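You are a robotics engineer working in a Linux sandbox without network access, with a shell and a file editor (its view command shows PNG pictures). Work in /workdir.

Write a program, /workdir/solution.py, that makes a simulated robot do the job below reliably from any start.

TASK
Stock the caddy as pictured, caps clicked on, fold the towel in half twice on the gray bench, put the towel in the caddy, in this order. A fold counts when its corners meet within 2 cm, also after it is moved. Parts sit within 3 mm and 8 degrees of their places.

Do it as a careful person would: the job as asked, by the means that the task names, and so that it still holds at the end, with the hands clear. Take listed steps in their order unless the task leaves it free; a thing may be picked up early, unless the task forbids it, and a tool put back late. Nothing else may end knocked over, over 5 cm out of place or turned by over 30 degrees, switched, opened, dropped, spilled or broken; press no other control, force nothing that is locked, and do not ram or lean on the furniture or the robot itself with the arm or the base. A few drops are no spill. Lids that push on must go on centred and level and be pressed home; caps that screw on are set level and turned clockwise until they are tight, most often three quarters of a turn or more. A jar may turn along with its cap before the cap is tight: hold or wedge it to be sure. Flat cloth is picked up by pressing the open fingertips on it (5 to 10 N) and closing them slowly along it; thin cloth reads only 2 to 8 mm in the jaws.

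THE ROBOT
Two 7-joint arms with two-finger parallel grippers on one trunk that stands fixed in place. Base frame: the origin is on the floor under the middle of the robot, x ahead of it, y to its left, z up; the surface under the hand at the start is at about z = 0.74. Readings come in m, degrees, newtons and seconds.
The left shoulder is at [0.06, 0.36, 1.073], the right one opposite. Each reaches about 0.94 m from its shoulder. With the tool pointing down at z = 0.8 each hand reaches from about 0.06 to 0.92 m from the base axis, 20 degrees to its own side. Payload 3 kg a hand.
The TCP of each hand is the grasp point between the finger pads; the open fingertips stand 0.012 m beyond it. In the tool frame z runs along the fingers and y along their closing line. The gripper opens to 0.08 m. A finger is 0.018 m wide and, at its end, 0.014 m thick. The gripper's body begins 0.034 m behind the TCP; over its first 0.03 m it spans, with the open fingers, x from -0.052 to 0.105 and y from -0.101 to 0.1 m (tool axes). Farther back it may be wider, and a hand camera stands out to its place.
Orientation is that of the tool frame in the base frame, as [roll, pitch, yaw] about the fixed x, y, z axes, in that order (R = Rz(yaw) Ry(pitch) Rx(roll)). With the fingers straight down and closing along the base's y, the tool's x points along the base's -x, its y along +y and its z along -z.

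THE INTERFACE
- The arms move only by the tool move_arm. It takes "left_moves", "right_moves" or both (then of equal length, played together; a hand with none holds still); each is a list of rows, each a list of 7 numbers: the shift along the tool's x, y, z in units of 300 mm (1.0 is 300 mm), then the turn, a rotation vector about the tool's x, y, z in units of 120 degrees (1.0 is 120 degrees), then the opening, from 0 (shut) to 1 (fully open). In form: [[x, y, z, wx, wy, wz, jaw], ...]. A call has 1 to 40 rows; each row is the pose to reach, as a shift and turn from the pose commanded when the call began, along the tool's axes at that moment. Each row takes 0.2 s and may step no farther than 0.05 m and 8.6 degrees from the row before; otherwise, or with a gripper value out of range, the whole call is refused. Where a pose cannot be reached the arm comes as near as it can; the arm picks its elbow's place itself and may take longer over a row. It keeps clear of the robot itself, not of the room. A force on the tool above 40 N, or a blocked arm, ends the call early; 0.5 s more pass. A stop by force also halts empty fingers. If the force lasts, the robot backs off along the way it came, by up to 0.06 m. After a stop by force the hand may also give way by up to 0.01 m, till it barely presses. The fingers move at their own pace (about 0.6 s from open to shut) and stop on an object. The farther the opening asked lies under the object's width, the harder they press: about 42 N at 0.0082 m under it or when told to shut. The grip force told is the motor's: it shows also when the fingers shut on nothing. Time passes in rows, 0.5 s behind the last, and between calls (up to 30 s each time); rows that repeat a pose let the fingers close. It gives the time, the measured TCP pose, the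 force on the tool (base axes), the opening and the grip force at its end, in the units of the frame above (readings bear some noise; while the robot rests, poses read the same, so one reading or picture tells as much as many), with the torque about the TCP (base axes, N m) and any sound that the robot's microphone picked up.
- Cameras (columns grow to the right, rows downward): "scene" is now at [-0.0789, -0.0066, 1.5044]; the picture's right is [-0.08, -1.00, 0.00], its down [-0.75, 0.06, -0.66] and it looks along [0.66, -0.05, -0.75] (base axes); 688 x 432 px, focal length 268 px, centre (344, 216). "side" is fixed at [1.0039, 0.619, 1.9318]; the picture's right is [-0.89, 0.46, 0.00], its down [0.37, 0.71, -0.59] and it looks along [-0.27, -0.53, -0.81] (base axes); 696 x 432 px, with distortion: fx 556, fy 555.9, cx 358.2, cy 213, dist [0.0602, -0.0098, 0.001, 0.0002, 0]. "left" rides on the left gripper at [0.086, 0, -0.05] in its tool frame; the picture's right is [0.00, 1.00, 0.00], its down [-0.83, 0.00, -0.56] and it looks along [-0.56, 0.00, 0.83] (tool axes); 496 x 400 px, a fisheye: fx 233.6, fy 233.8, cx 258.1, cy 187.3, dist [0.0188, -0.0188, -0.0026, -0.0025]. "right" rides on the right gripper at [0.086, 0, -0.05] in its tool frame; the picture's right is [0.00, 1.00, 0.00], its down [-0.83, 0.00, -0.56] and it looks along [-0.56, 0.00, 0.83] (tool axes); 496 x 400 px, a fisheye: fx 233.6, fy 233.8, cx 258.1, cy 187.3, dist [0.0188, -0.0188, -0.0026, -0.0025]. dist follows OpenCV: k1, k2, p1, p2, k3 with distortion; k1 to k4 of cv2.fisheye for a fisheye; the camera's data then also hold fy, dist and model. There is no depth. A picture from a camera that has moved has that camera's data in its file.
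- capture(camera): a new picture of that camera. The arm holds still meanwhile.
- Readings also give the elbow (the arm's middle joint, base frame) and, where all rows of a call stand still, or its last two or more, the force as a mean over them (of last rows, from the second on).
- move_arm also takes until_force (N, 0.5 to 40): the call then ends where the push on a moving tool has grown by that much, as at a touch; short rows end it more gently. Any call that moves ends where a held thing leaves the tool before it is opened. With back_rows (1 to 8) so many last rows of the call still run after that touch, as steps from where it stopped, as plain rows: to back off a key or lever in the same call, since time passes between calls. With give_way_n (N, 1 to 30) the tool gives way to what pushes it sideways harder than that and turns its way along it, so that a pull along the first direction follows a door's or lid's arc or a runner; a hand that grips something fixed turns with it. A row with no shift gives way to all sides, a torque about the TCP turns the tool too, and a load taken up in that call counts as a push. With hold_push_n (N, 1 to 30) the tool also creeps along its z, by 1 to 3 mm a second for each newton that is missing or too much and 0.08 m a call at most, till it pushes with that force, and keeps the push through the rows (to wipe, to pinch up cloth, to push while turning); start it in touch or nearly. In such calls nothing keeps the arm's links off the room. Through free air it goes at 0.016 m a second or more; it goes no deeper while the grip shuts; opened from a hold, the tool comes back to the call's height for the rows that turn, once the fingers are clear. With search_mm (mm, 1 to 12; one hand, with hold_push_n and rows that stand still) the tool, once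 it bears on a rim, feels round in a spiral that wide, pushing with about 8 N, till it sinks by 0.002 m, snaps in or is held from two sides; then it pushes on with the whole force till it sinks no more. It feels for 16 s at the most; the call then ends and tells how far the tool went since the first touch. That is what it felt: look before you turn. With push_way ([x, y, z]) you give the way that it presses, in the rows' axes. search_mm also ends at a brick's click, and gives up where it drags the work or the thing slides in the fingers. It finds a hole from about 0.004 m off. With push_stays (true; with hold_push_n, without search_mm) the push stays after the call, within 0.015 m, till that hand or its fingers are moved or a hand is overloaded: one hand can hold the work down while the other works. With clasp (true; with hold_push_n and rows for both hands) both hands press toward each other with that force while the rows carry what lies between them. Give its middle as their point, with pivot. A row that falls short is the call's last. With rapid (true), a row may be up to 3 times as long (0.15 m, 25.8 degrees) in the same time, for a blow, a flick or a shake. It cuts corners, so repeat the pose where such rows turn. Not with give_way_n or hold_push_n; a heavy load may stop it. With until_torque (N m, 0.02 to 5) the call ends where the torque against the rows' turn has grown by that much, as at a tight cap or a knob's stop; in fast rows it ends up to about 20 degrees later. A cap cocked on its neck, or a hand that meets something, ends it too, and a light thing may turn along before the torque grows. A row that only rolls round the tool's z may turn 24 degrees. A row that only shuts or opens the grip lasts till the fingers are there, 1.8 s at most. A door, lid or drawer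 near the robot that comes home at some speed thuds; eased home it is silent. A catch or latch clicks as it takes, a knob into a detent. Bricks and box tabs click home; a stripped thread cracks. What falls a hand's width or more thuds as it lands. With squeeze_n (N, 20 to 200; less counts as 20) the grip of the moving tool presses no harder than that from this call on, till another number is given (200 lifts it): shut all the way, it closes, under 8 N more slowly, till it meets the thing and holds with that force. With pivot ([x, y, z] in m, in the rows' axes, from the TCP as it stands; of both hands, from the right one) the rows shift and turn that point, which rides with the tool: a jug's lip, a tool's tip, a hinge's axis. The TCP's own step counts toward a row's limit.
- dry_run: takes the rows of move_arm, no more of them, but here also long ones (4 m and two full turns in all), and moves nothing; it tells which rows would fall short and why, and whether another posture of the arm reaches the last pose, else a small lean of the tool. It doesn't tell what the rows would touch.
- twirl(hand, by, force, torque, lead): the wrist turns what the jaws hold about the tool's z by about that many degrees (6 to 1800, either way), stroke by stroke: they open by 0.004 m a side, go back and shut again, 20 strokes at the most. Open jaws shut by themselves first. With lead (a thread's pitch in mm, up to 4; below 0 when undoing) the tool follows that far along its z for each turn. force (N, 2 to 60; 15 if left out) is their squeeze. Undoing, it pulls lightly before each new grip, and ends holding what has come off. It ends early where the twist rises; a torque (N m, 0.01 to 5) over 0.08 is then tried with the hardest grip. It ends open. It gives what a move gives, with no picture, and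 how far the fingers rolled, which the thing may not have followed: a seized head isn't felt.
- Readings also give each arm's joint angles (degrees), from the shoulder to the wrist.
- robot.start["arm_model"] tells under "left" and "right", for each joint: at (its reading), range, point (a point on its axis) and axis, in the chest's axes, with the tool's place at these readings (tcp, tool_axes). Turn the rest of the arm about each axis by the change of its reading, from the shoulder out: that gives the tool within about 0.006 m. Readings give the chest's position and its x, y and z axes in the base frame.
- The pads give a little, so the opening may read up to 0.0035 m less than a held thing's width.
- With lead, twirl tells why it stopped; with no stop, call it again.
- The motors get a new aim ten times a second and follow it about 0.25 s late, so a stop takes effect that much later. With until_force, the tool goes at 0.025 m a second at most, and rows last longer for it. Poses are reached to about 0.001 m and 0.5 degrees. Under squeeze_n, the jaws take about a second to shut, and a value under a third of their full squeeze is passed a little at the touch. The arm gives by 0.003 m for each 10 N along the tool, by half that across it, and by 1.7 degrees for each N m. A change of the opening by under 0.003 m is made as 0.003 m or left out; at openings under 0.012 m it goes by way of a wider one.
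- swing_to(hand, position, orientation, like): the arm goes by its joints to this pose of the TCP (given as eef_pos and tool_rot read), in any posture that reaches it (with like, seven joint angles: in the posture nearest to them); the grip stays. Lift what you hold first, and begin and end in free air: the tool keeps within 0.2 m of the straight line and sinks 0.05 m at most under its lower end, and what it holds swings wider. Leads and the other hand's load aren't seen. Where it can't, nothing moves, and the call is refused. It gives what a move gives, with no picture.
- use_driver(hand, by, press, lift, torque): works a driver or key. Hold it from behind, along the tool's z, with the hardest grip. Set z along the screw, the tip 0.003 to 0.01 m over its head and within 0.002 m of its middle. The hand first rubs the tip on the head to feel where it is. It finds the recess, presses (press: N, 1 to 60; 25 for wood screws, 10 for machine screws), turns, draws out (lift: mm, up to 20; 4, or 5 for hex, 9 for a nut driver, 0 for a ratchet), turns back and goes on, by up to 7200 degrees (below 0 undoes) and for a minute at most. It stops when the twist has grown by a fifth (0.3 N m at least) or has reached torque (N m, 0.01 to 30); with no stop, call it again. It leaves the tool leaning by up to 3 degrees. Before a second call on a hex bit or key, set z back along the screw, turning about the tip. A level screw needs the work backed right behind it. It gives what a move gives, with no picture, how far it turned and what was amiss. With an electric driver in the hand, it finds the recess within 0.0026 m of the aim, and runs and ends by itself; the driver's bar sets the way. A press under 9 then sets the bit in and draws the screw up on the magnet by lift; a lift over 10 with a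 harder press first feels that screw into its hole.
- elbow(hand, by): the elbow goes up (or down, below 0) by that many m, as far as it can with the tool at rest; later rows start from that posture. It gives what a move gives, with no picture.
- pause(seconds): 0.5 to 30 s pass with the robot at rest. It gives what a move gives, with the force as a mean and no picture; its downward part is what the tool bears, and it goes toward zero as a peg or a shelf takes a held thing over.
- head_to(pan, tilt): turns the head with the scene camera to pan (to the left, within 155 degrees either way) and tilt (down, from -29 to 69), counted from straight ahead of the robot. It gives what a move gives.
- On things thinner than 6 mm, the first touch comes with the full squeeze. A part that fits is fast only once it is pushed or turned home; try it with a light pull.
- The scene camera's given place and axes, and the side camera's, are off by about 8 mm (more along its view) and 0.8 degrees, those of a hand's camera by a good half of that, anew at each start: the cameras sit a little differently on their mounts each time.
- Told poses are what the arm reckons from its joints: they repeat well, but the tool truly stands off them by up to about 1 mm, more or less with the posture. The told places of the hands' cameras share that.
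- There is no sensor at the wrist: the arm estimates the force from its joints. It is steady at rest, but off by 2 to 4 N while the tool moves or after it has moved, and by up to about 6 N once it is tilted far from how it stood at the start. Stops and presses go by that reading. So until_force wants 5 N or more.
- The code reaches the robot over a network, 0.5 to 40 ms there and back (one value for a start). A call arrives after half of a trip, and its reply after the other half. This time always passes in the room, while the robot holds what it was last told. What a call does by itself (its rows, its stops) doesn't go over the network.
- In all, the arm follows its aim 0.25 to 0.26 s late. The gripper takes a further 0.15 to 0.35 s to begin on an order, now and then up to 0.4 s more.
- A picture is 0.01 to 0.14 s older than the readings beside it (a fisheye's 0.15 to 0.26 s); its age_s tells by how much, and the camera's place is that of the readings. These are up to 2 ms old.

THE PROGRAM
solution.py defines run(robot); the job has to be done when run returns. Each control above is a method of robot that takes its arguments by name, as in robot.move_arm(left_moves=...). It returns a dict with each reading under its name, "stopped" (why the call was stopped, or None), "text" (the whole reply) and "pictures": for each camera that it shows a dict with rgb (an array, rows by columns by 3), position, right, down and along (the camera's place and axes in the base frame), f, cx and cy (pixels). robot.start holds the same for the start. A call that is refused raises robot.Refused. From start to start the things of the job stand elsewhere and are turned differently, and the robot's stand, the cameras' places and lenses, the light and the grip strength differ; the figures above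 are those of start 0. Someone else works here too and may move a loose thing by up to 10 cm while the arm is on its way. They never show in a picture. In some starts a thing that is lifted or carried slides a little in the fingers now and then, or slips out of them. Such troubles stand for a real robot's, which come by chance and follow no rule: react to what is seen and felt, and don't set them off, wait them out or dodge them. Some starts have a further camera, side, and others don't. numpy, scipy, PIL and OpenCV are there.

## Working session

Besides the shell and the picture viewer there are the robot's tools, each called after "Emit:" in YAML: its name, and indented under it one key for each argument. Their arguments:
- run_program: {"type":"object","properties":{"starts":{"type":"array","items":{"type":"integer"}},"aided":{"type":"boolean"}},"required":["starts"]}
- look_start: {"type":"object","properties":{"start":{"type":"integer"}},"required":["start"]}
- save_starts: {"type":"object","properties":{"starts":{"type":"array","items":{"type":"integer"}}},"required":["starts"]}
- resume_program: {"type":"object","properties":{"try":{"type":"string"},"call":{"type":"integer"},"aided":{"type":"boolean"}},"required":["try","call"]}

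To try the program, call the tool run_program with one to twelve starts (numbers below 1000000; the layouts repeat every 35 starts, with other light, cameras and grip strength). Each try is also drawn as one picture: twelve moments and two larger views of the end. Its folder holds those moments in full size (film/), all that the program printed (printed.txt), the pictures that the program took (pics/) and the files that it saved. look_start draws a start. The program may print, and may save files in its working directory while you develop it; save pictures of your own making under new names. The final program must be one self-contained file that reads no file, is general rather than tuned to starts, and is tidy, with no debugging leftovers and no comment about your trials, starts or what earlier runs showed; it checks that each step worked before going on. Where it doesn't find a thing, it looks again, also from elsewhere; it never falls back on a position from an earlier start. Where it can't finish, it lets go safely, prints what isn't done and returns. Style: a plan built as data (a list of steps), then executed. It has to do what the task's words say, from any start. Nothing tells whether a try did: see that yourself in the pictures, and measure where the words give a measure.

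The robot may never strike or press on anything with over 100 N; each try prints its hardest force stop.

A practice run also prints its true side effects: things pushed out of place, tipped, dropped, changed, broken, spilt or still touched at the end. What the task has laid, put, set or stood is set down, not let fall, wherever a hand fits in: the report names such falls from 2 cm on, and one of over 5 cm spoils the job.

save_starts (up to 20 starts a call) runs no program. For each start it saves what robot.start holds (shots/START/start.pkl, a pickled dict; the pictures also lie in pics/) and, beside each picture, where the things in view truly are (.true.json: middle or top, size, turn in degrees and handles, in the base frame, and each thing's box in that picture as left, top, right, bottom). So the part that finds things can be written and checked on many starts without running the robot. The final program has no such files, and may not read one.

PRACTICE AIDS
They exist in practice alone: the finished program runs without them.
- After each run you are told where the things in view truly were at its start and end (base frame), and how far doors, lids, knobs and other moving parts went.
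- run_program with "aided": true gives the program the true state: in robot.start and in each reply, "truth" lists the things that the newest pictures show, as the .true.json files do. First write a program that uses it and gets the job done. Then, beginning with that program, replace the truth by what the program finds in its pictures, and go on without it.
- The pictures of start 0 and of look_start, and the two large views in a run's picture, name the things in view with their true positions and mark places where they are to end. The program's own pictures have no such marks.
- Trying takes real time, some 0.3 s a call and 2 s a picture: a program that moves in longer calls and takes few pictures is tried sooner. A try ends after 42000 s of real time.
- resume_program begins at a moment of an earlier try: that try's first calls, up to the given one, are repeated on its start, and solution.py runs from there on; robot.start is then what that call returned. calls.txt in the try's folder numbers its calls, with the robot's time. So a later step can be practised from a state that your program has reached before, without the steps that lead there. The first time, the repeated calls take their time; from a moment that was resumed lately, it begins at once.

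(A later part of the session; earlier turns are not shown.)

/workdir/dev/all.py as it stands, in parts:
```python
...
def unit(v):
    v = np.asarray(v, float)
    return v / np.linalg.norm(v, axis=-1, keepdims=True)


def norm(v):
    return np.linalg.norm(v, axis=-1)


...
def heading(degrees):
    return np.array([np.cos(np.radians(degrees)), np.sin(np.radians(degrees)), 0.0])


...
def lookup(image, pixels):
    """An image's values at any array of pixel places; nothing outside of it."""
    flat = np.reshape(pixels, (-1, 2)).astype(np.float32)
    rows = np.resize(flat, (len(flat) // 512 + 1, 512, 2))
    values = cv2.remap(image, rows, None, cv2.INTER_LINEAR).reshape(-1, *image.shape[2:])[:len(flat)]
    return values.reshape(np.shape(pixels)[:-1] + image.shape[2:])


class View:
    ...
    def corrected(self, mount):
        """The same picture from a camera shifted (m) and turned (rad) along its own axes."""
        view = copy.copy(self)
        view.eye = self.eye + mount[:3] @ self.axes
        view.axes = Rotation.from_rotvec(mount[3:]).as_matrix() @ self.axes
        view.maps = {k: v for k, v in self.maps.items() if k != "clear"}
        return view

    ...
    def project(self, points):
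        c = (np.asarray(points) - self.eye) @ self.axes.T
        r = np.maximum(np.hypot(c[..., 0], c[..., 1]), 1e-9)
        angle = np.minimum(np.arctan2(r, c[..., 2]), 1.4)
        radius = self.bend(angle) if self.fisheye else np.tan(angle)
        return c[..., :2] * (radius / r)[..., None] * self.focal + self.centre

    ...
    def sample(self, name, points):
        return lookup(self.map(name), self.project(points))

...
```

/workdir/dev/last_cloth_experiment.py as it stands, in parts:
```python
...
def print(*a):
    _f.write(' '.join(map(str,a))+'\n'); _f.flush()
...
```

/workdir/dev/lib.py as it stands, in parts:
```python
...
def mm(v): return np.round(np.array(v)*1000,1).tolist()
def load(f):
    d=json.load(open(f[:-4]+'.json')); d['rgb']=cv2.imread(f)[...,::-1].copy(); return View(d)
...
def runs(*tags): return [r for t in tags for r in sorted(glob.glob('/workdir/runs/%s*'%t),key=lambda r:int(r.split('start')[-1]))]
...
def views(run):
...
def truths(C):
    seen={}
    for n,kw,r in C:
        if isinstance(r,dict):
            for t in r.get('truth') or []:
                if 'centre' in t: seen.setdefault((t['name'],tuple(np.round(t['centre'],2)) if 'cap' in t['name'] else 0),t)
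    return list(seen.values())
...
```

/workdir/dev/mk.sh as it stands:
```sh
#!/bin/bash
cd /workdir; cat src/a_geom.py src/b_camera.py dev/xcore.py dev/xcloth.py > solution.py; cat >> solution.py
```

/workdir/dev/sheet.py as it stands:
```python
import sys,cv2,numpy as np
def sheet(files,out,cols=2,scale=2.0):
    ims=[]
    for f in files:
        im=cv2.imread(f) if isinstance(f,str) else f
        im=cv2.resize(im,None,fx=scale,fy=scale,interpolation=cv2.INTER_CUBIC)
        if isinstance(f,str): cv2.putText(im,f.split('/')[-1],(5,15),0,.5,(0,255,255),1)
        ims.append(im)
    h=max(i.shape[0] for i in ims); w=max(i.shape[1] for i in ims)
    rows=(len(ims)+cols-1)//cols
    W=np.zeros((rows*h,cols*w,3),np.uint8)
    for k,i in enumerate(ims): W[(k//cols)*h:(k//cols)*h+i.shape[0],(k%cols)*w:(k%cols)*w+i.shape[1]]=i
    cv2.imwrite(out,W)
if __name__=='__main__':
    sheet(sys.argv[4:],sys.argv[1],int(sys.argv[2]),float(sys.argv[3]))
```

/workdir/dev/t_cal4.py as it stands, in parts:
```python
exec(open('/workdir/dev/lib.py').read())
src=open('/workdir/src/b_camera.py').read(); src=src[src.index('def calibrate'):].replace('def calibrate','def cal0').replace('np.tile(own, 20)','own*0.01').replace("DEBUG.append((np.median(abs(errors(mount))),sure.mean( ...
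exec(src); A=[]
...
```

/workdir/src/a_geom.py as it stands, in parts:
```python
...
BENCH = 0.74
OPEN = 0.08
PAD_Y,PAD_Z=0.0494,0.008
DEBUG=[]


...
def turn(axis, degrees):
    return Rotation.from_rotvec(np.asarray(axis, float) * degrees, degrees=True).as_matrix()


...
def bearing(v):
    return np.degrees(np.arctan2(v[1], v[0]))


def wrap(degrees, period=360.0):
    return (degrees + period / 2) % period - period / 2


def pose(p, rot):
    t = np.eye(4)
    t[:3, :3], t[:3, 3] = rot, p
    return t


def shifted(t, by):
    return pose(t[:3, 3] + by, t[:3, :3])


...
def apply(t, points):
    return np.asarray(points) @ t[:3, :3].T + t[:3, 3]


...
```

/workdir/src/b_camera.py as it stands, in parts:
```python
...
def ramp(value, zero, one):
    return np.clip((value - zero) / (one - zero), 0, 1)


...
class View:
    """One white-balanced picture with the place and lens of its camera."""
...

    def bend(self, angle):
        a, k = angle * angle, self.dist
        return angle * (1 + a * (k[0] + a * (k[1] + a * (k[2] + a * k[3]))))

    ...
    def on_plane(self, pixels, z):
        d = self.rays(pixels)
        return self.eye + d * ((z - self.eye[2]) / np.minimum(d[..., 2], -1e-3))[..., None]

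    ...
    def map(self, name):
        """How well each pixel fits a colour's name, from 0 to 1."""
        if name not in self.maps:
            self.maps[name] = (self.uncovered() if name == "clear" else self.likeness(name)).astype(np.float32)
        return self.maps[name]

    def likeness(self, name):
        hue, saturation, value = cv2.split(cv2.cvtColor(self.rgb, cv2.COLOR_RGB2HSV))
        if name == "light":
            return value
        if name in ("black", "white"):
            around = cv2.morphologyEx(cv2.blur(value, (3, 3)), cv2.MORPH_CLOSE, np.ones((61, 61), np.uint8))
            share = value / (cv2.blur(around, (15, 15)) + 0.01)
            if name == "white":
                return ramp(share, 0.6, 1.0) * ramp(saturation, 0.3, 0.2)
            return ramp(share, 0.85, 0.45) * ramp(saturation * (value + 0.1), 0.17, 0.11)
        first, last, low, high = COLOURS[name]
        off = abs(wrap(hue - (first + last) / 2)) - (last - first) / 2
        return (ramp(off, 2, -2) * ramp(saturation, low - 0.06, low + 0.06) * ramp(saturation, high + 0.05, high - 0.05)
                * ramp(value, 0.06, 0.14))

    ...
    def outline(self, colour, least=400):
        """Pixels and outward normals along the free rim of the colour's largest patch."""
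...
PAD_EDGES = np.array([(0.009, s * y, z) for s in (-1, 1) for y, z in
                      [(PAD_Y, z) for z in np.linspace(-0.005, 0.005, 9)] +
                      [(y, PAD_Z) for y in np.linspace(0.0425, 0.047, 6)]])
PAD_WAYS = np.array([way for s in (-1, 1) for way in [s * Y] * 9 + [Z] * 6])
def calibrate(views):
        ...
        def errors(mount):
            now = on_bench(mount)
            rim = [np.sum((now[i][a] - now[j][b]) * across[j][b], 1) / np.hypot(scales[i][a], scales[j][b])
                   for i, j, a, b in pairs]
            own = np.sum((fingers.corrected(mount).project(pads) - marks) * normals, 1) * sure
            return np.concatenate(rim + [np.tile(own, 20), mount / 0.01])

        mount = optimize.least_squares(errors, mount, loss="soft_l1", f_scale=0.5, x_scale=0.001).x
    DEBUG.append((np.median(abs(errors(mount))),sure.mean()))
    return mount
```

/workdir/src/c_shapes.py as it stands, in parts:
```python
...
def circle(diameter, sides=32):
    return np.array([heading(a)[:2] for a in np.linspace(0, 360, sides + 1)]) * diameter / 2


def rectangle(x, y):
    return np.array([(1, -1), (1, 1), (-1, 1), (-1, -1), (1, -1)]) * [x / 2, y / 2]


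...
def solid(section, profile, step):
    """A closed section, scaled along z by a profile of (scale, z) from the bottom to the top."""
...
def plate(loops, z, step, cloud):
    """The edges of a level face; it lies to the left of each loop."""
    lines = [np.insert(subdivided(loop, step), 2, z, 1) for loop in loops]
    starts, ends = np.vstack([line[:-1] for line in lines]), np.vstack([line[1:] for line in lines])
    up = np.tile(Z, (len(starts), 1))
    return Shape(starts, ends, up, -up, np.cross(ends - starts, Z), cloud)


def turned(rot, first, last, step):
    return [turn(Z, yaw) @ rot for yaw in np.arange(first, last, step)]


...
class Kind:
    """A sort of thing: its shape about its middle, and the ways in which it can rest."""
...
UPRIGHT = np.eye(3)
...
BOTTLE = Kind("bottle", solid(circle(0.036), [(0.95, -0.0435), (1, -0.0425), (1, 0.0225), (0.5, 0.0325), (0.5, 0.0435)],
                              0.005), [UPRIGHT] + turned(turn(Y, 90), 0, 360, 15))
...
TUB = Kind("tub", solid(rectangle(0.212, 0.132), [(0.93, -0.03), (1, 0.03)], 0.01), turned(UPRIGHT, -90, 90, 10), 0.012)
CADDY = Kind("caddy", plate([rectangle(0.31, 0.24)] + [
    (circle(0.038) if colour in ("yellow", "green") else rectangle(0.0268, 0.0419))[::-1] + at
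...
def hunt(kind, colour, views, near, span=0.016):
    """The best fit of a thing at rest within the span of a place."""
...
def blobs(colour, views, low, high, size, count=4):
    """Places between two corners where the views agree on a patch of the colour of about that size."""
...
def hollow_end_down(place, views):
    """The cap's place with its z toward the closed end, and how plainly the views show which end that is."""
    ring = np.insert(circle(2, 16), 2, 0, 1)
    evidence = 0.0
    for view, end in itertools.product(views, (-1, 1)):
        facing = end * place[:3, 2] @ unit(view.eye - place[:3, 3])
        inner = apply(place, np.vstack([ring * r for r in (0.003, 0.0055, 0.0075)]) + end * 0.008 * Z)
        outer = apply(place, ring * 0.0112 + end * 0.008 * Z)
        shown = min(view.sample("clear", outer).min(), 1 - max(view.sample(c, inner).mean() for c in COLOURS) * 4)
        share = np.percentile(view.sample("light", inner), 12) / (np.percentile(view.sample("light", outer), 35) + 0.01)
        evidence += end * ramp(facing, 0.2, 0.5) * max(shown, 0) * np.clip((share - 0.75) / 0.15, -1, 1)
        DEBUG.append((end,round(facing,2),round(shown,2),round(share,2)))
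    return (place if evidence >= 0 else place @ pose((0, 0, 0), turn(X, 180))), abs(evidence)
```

View /workdir/dev/a.png

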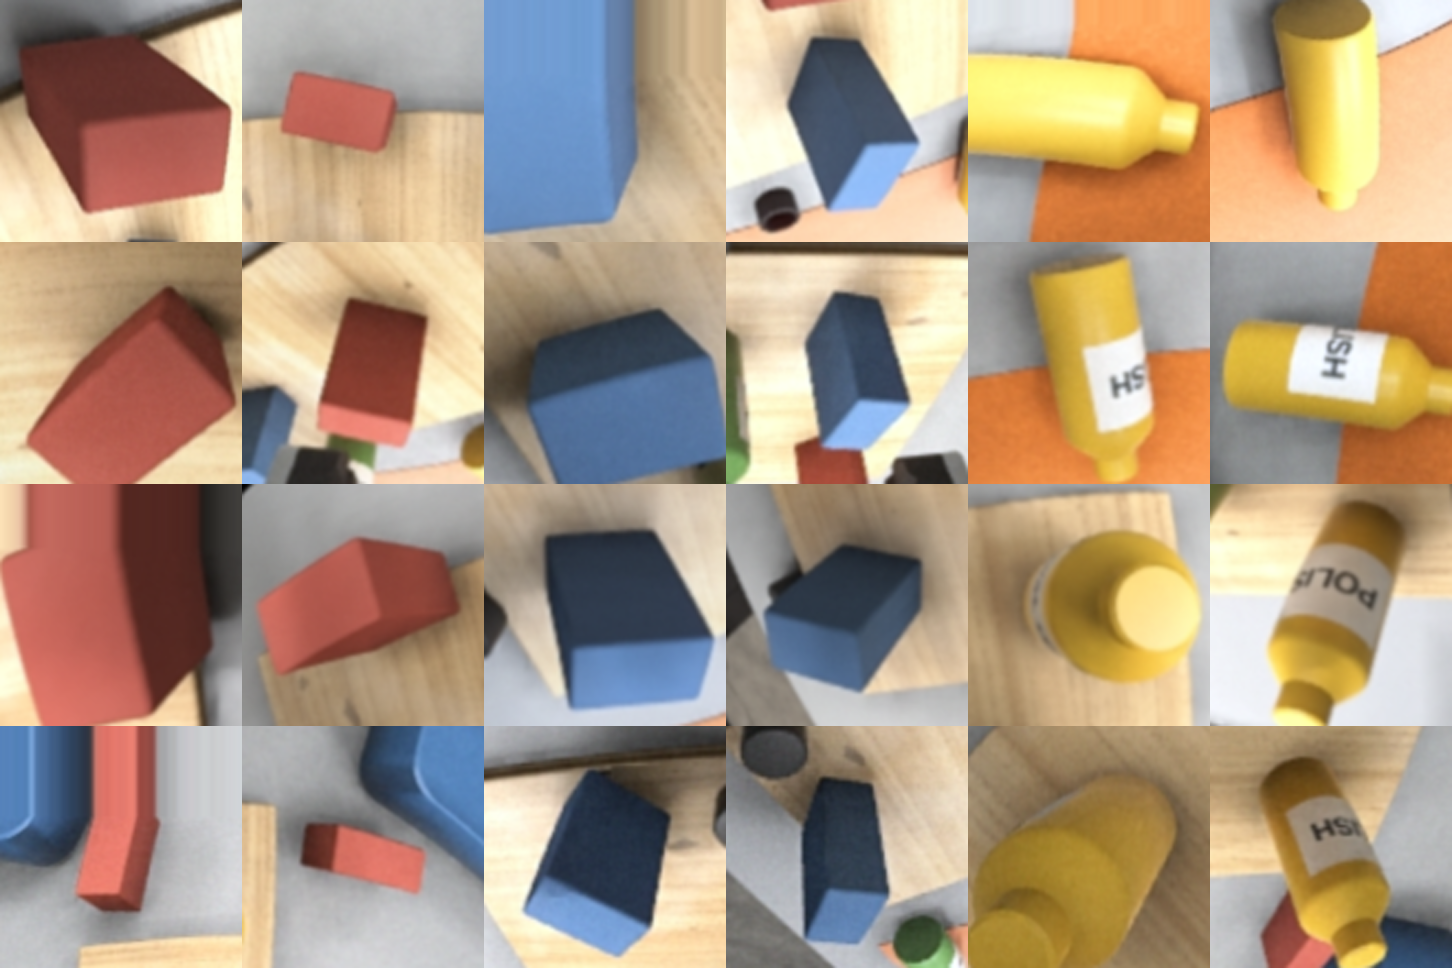

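```bash
cd /workdir && ls runs | head -12; ls runs/003*/pics runs/004*/pics 2>/dev/null | head -60
```

```text
003_start0
004_start21
005_start21
006_start20
007_start13
007_start16
007_start17
007_start21
007_start33
008_start17
008_start21
009_start21
runs/003_start0/pics:
000_left.json
000_left.png
000_right.json
000_right.png
000_scene.json
000_scene.png
000_side.json
000_side.png
002_right.json
002_right.png
004_right.json
004_right.png
006_right.json
006_right.png
009_left.json
009_left.png
011_left.json
011_left.png
016_right.json
016_right.png
018_right.json
018_right.png
019_scene.json
019_scene.png
023_right.json
023_right.png
024_scene.json
024_scene.png

runs/004_start21/pics:
000_left.json
000_left.png
000_right.json
000_right.png
000_scene.json
000_scene.png
000_side.json
000_side.png
001_scene.json
001_scene.png
005_right.json
005_right.png
007_right.json
007_right.png
009_right.json
009_right.png
010_side.json
010_side.png
013_right.json
013_right.png
014_left.json
014_left.png
015_side.json
015_side.png
017_side.json
017_side.png
018_right.json
018_right.png
021_side.json
```

```bash
cd /workdir && python dev/sheet.py dev/a.png 3 1.0 runs/003_start0/pics/002_right.png runs/003_start0/pics/016_right.png runs/003_start0/pics/018_right.png runs/003_start0/pics/023_right.png runs/003_start0/pics/004_right.png runs/003_start0/pics/006_right.png
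```

```text
(no output)
```

View /workdir/dev/a.png

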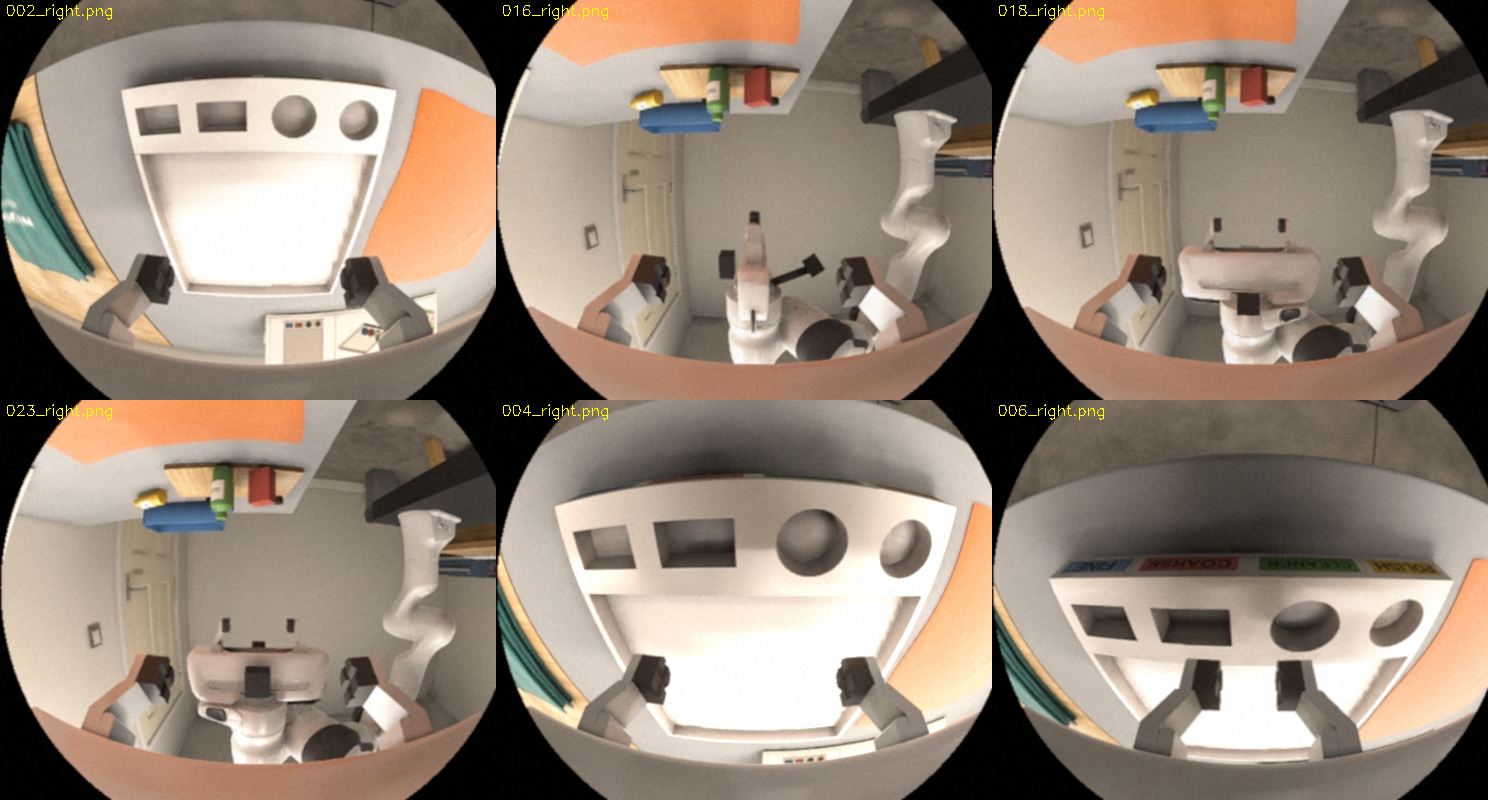

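```bash
cd /workdir && python - <<'E'
import glob,json,numpy as np
best=[]
for f in glob.glob('runs/00[3-7]*/pics/*_right.json')+glob.glob('runs/00[3-7]*/pics/*_left.json'):
    d=json.load(open(f))
    if d['along'][0]>.6: best.append((f,np.round(d['position'],2).tolist(),np.round(d['along'],2).tolist()))
for b in sorted(best)[:14]: print(b)
E
```

```text
(no output)
```

```bash
cd /workdir && python - <<'E'
import glob,json,numpy as np
best=[]
for f in glob.glob('runs/00[3-7]*/pics/*_right.json')+glob.glob('runs/00[3-7]*/pics/*_left.json'):
    d=json.load(open(f))
    best.append((round(d['along'][0],2),f,np.round(d['position'],2).tolist()))
for b in sorted(best)[::-1][:14]: print(b)
E
ls pics; python dev/sheet.py dev/a.png 1 1.0 dev/b.png
```

```text
(0.57, 'runs/007_start33/pics/031_right.json', [0.46, -0.07, 1.0])
(0.57, 'runs/007_start21/pics/031_right.json', [0.51, -0.06, 1.0])
(0.57, 'runs/007_start16/pics/031_right.json', [0.51, -0.22, 1.0])
(0.57, 'runs/007_start16/pics/014_right.json', [0.27, -0.32, 0.8])
(0.56, 'runs/007_start33/pics/000_right.json', [0.46, -0.28, 1.14])
(0.56, 'runs/007_start33/pics/000_left.json', [0.52, 0.28, 1.1])
(0.56, 'runs/007_start21/pics/013_right.json', [0.27, -0.16, 0.8])
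(0.56, 'runs/007_start21/pics/000_right.json', [0.44, -0.28, 1.13])
(0.56, 'runs/007_start21/pics/000_left.json', [0.42, 0.24, 1.12])
(0.56, 'runs/007_start17/pics/013_right.json', [0.27, -0.21, 0.8])
(0.56, 'runs/007_start17/pics/000_right.json', [0.53, -0.3, 1.04])
(0.56, 'runs/007_start17/pics/000_left.json', [0.55, 0.17, 1.08])
(0.56, 'runs/007_start16/pics/000_right.json', [0.31, -0.4, 1.05])
(0.56, 'runs/007_start16/pics/000_left.json', [0.4, 0.06, 1.06])
```

```bash
cd /workdir && python - <<'E'
exec(open('/workdir/dev/lib.py').read())
import glob
ims=[]
for s in (21,33,17,13):
    f=sorted(glob.glob(f'runs/007_start{s}/pics/*_right.json'))
    T=None
    for g in glob.glob(f'shots/{s}/pics/*.true.json'):
        for t in json.load(open(g))['things']:
            if 'leaflet' in t['name']: T=t
    c=np.array(T['centre']); n=heading(T['yaw']-90); n*=-np.sign(n[0]); r=np.cross(Z,n); up=unit(Z*.265-n*.0965); mid=c+n*.048
    best=min(f,key=lambda g:norm(np.array(json.load(open(g))['position'])-mid-n*.2-Z*.05))
    v=load(best[:-5]+'.png')
    a=np.arange(.15,-.15,-.0006); b=np.arange(-.22,.22,.0006)
    P=mid+a[:,None,None]*up+b[None,:,None]*r
    ims.append((lookup(v.rgb,v.project(P))[...,::-1]*255).astype(np.uint8))
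sheet(ims,'dev/a.png',2,1)
E
```

```text
(no output)
```

View /workdir/dev/a.png

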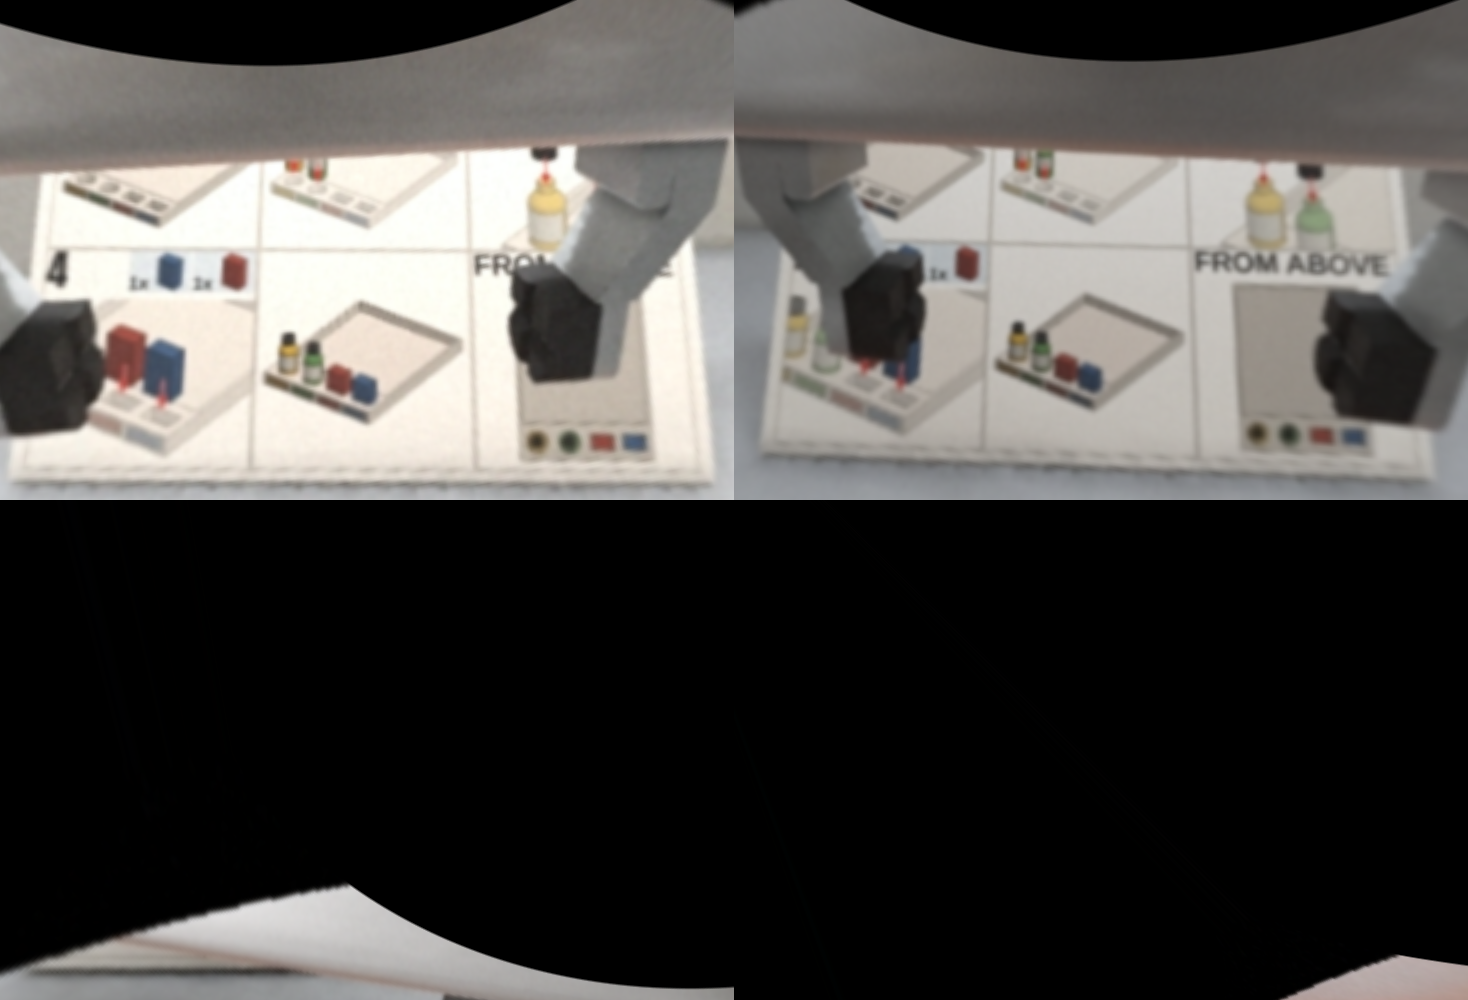

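```bash
cd /workdir && python - <<'E'
exec(open('/workdir/dev/lib.py').read())
M=pickle.load(open('dev/mounts2.pkl','rb')); ims=[]
for R in runs('040'):
    V,C=views(R); V=[v.corrected(M[R,v.hand]) for v in V]; T=truths(C); L=[v for v in V if v.hand=='left']
    for name in ('polish bottle','cleaner bottle'):
        t=[t for t in T if t['name']==name][0]
        if t['tilt']>5: continue
        c=np.array(t['centre']); th=np.arange(0,360); z=np.arange(.025,-.0435,-.0005)
        n=np.array([heading(a+t['yaw']) for a in th]); P=c+n*.018+z[:,None,None]*Z
        acc=0;ws=1e-9
        for v in L:
            w=(np.clip(np.sum(unit(v.eye-P)*n,-1),0,1)**4*v.sample('clear',P)/norm(v.eye-c)**4)[...,None]
            acc=acc+w*lookup(v.rgb,v.project(P)); ws=ws+w
        ims.append(((acc/ws)[...,::-1]*255).astype(np.uint8))
sheet(ims,'dev/a.png',2,2)
E
```

```text
(no output)
```

View /workdir/dev/a.png

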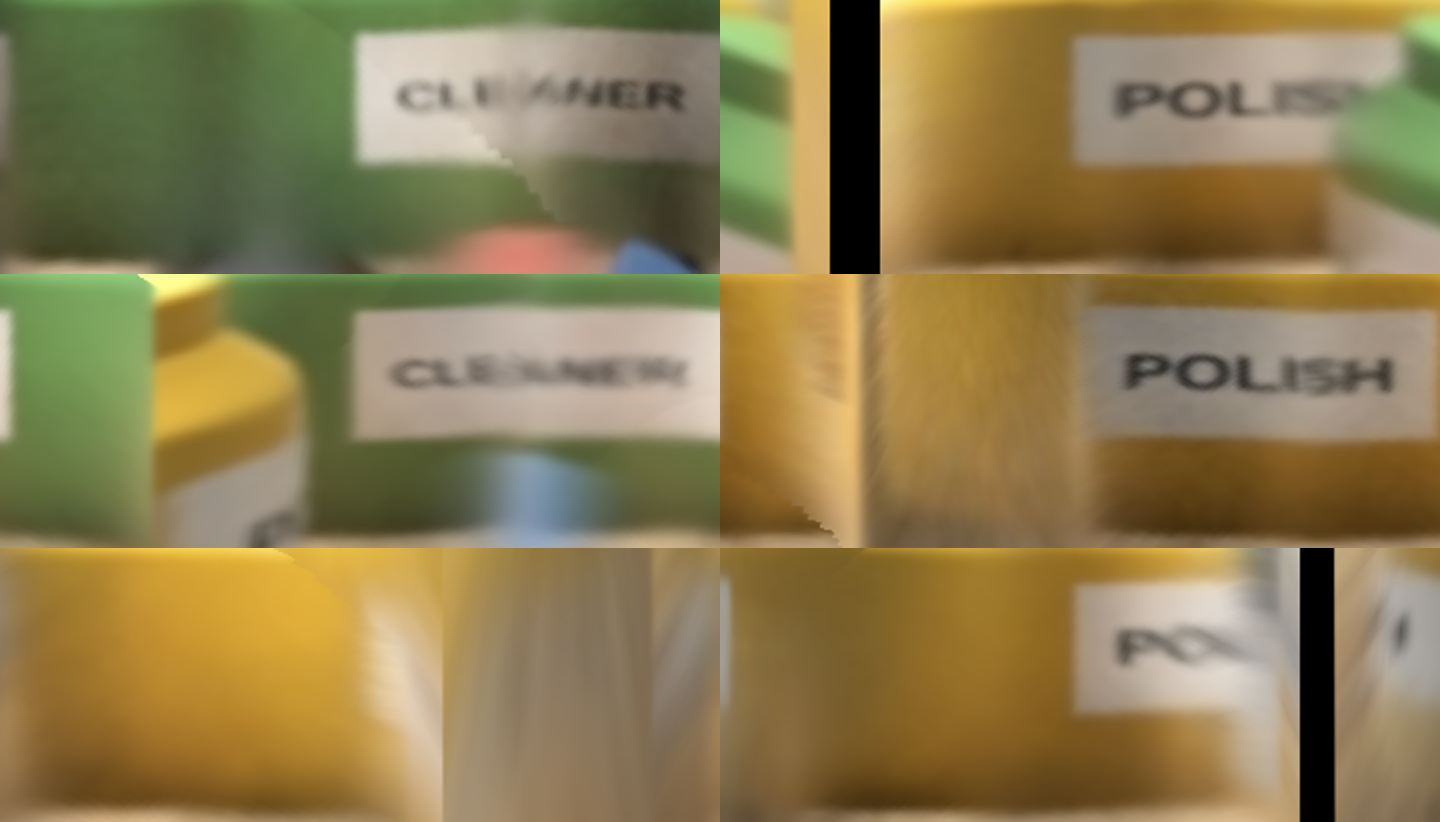

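```bash
cd /workdir && python - <<'E'
import re
s=open('src/a_geom.py').read()
s=s.replace("PAD_Y,PAD_Z=0.0494,0.008\nDEBUG=[]\n","")
s=s.replace('''def shifted(t, by):''','''def spun(axis, degrees):
    return pose((0, 0, 0), turn(axis, degrees))


def tilt_of(t):
    return np.degrees(np.arccos(np.clip(t[..., 2, 2], -1, 1)))


def shifted(t, by):''')
open('src/a_geom.py','w').write(s)
s=open('src/b_camera.py').read()
s=s.replace("(PAD_Y, z)","(0.0494, z)").replace("(y, PAD_Z)","(y, 0.008)").replace("    DEBUG.append((np.median(abs(errors(mount))),sure.mean()))\n","")
s=s.replace('''    def bend(self, angle):''','''    def without(self, points):
        """The same picture, less the part that the points' hull covers."""
        view = copy.copy(self)
        hull = cv2.convexHull(self.project(points).round().astype(np.int32))
        view.maps = {**self.maps, "clear": cv2.erode(cv2.fillConvexPoly(self.map("clear").copy(), hull, 0), None)}
        return view

    def bend(self, angle):''')
open('src/b_camera.py','w').write(s)
s=open('src/c_shapes.py').read()
s=s.replace("        DEBUG.append((end,round(facing,2),round(shown,2),round(share,2)))\n","")
s=s.replace("place @ pose((0, 0, 0), turn(X, 180))","place @ spun(X, 180)")
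s+='''

def label_forward(place, colour, views):
    """The bottle's place with its x through the middle of the label, and by how many degrees that may be off."""
    angles = np.arange(-180, 180)
    ring = np.insert(circle(0.036, 360)[:-1], 2, 0, 1) * [-1, -1, 1]
    votes = np.zeros(360)
    for view in views:
        bare, printed = ([apply(place, ring + z * Z) for z in zs] for zs in ((-0.021, 0.02), (-0.01, 0.011)))
        facing = np.sum(unit(view.eye - printed[1]) * unit(ring) @ place[:3, :3].T, 1)
        sight = ramp(facing, 0.2, 0.7) * view.sample("clear", printed).min(0) / norm(view.eye - place[:3, 3])
        around, on = view.sample(colour, bare).mean(0), view.sample(colour, printed).mean(0)
        pale = view.sample("pale", printed).mean(0)
        votes += sight * (around * pale * (1 - on) - on)
    scores = (abs(wrap(angles[:, None] - angles)) <= 91) @ votes
    likely = angles[scores >= scores.max() - 8]
    middle = bearing(np.mean([heading(a) for a in likely], 0))
    return place @ spun(Z, middle), abs(wrap(likely - middle)).max()
'''
s=s.replace('''facing = np.sum(unit(view.eye - printed[1]) * unit(ring) @ place[:3, :3].T, 1)''','''facing = np.sum(unit(view.eye - printed[1]) * (unit(ring) @ place[:3, :3].T), 1)''')
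s=s.replace('''CADDY = Kind(''','''TOWEL = Kind("towel", plate([rectangle(0.342, 0.342)], 0.001, 0.01,
                            solid(rectangle(0.342, 0.342), [(1, -0.001), (1, 0.001)], 0.03).cloud),
             turned(UPRIGHT, -44, 45, 4), 0.01)
CADDY = Kind(''')
open('src/c_shapes.py','w').write(s)
s=open('src/b_camera.py').read()
s=s.replace('''        if name in ("black", "white"):''','''        if name == "pale":
            return ramp(saturation, 0.42, 0.3)
        if name in ("black", "white"):''')
open('src/b_camera.py','w').write(s)
E
cat > dev/t_label.py <<'E'
exec(open('/workdir/dev/lib.py').read())
M=pickle.load(open('dev/mounts2.pkl','rb')); ims=[]
for R in runs('040'):
    V,C=views(R); V=[v.corrected(M[R,v.hand]) for v in V]; T=truths(C); L=[v for v in V if v.hand=='left']
    for name,col in (('polish bottle','yellow'),('cleaner bottle','green')):
        t=[t for t in T if t['name']==name][0]
        B=blobs(col,L[:6],np.array(t['centre'])-.1,np.array(t['centre'])+.1,.05,1); t0=time.time()
        P,q=hunt(BOTTLE,col,L[:6],B[0],.032); s='%s %s tilt %d q %.2f %s %.1fs'%(R[-3:],col,t['tilt'],q,mm(P[:3,3]-t['centre']),time.time()-t0)
        if t['tilt']<5:
            for W in [L[:6],L[:3]]+[[v] for v in L[:6]]:
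                Q,u=label_forward(P,col,W); s+=' %.0f±%.0f'%(wrap(bearing(Q[:3,0])-t['yaw']+90),u)
        print(s)
    v=View(C[0][2]['pictures']['scene']); t0=time.time()
    px,_=v.outline('orange'); c=np.median(v.on_plane(px,BENCH),0)
    P,q=hunt(TOWEL,'orange',[v],c,.1); t=[t for t in T if t['name']=='towel'][0]; print('   towel',mm(P[:3,3]-t['centre']),q,time.time()-t0)
E
python dev/t_label.py
```

```text
t79 yellow tilt 89 q 0.83 [0.8, -0.4, 1.2] 0.6s
t79 green tilt 90 q 0.77 [0.8, -0.5, 1.0] 0.6s
   towel [-0.0, 15.8, -0.0] 0.6147864008819738 0.09410429000854492
t94 yellow tilt 89 q 0.76 [-0.3, -0.2, 1.5] 0.6s
t94 green tilt 0 q 0.58 [-0.5, 0.2, 2.0] 0.6s 0±2 4±32 141±180 23±51 -23±60 -0±2 57±61 11±38
   towel [10.1, 12.9, 0.0] 0.6914176683384118 0.10064125061035156
t95 yellow tilt 0 q 0.55 [1.4, 0.5, -0.1] 0.6s 16±39 15±40 19±46 -19±78 58±180 58±180 58±180 23±54
t95 green tilt 0 q 0.45 [0.9, 0.6, 0.7] 0.6s 0±3 -31±42 -15±58 -65±76 41±180 0±3 41±180 30±38
   towel [-11.9, -3.4, -0.0] 0.3043502769847524 0.09931302070617676
t99 yellow tilt 0 q 0.69 [-0.7, 0.4, 2.2] 0.5s -1±4 -0±12 -0±12 70±180 70±180 70±180 70±180 -1±4
t99 green tilt 89 q 0.81 [-1.1, 0.9, 0.8] 0.5s
   towel [10.1, -2.8, 0.0] 0.6614381734297665 0.09195852279663086
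102 yellow tilt 0 q 0.67 [0.5, 0.3, 0.4] 0.5s -1±9 -7±26 -49±68 73±180 54±87 26±36 73±180 -22±31
102 green tilt 90 q 0.67 [0.4, -1.1, 0.7] 0.5s
   towel [15.9, -14.1, 0.0] 0.5806043430729709 0.08840465545654297
104 yellow tilt 0 q 0.69 [-1.0, 0.6, 1.9] 0.5s 2±3 4±4 4±4 47±67 -106±180 -106±180 -106±180 1±4
104 green tilt 89 q 0.80 [-0.8, 1.1, 0.8] 0.5s
   towel [16.9, 12.4, 0.0] 0.7261568395029231 0.0888216495513916
```

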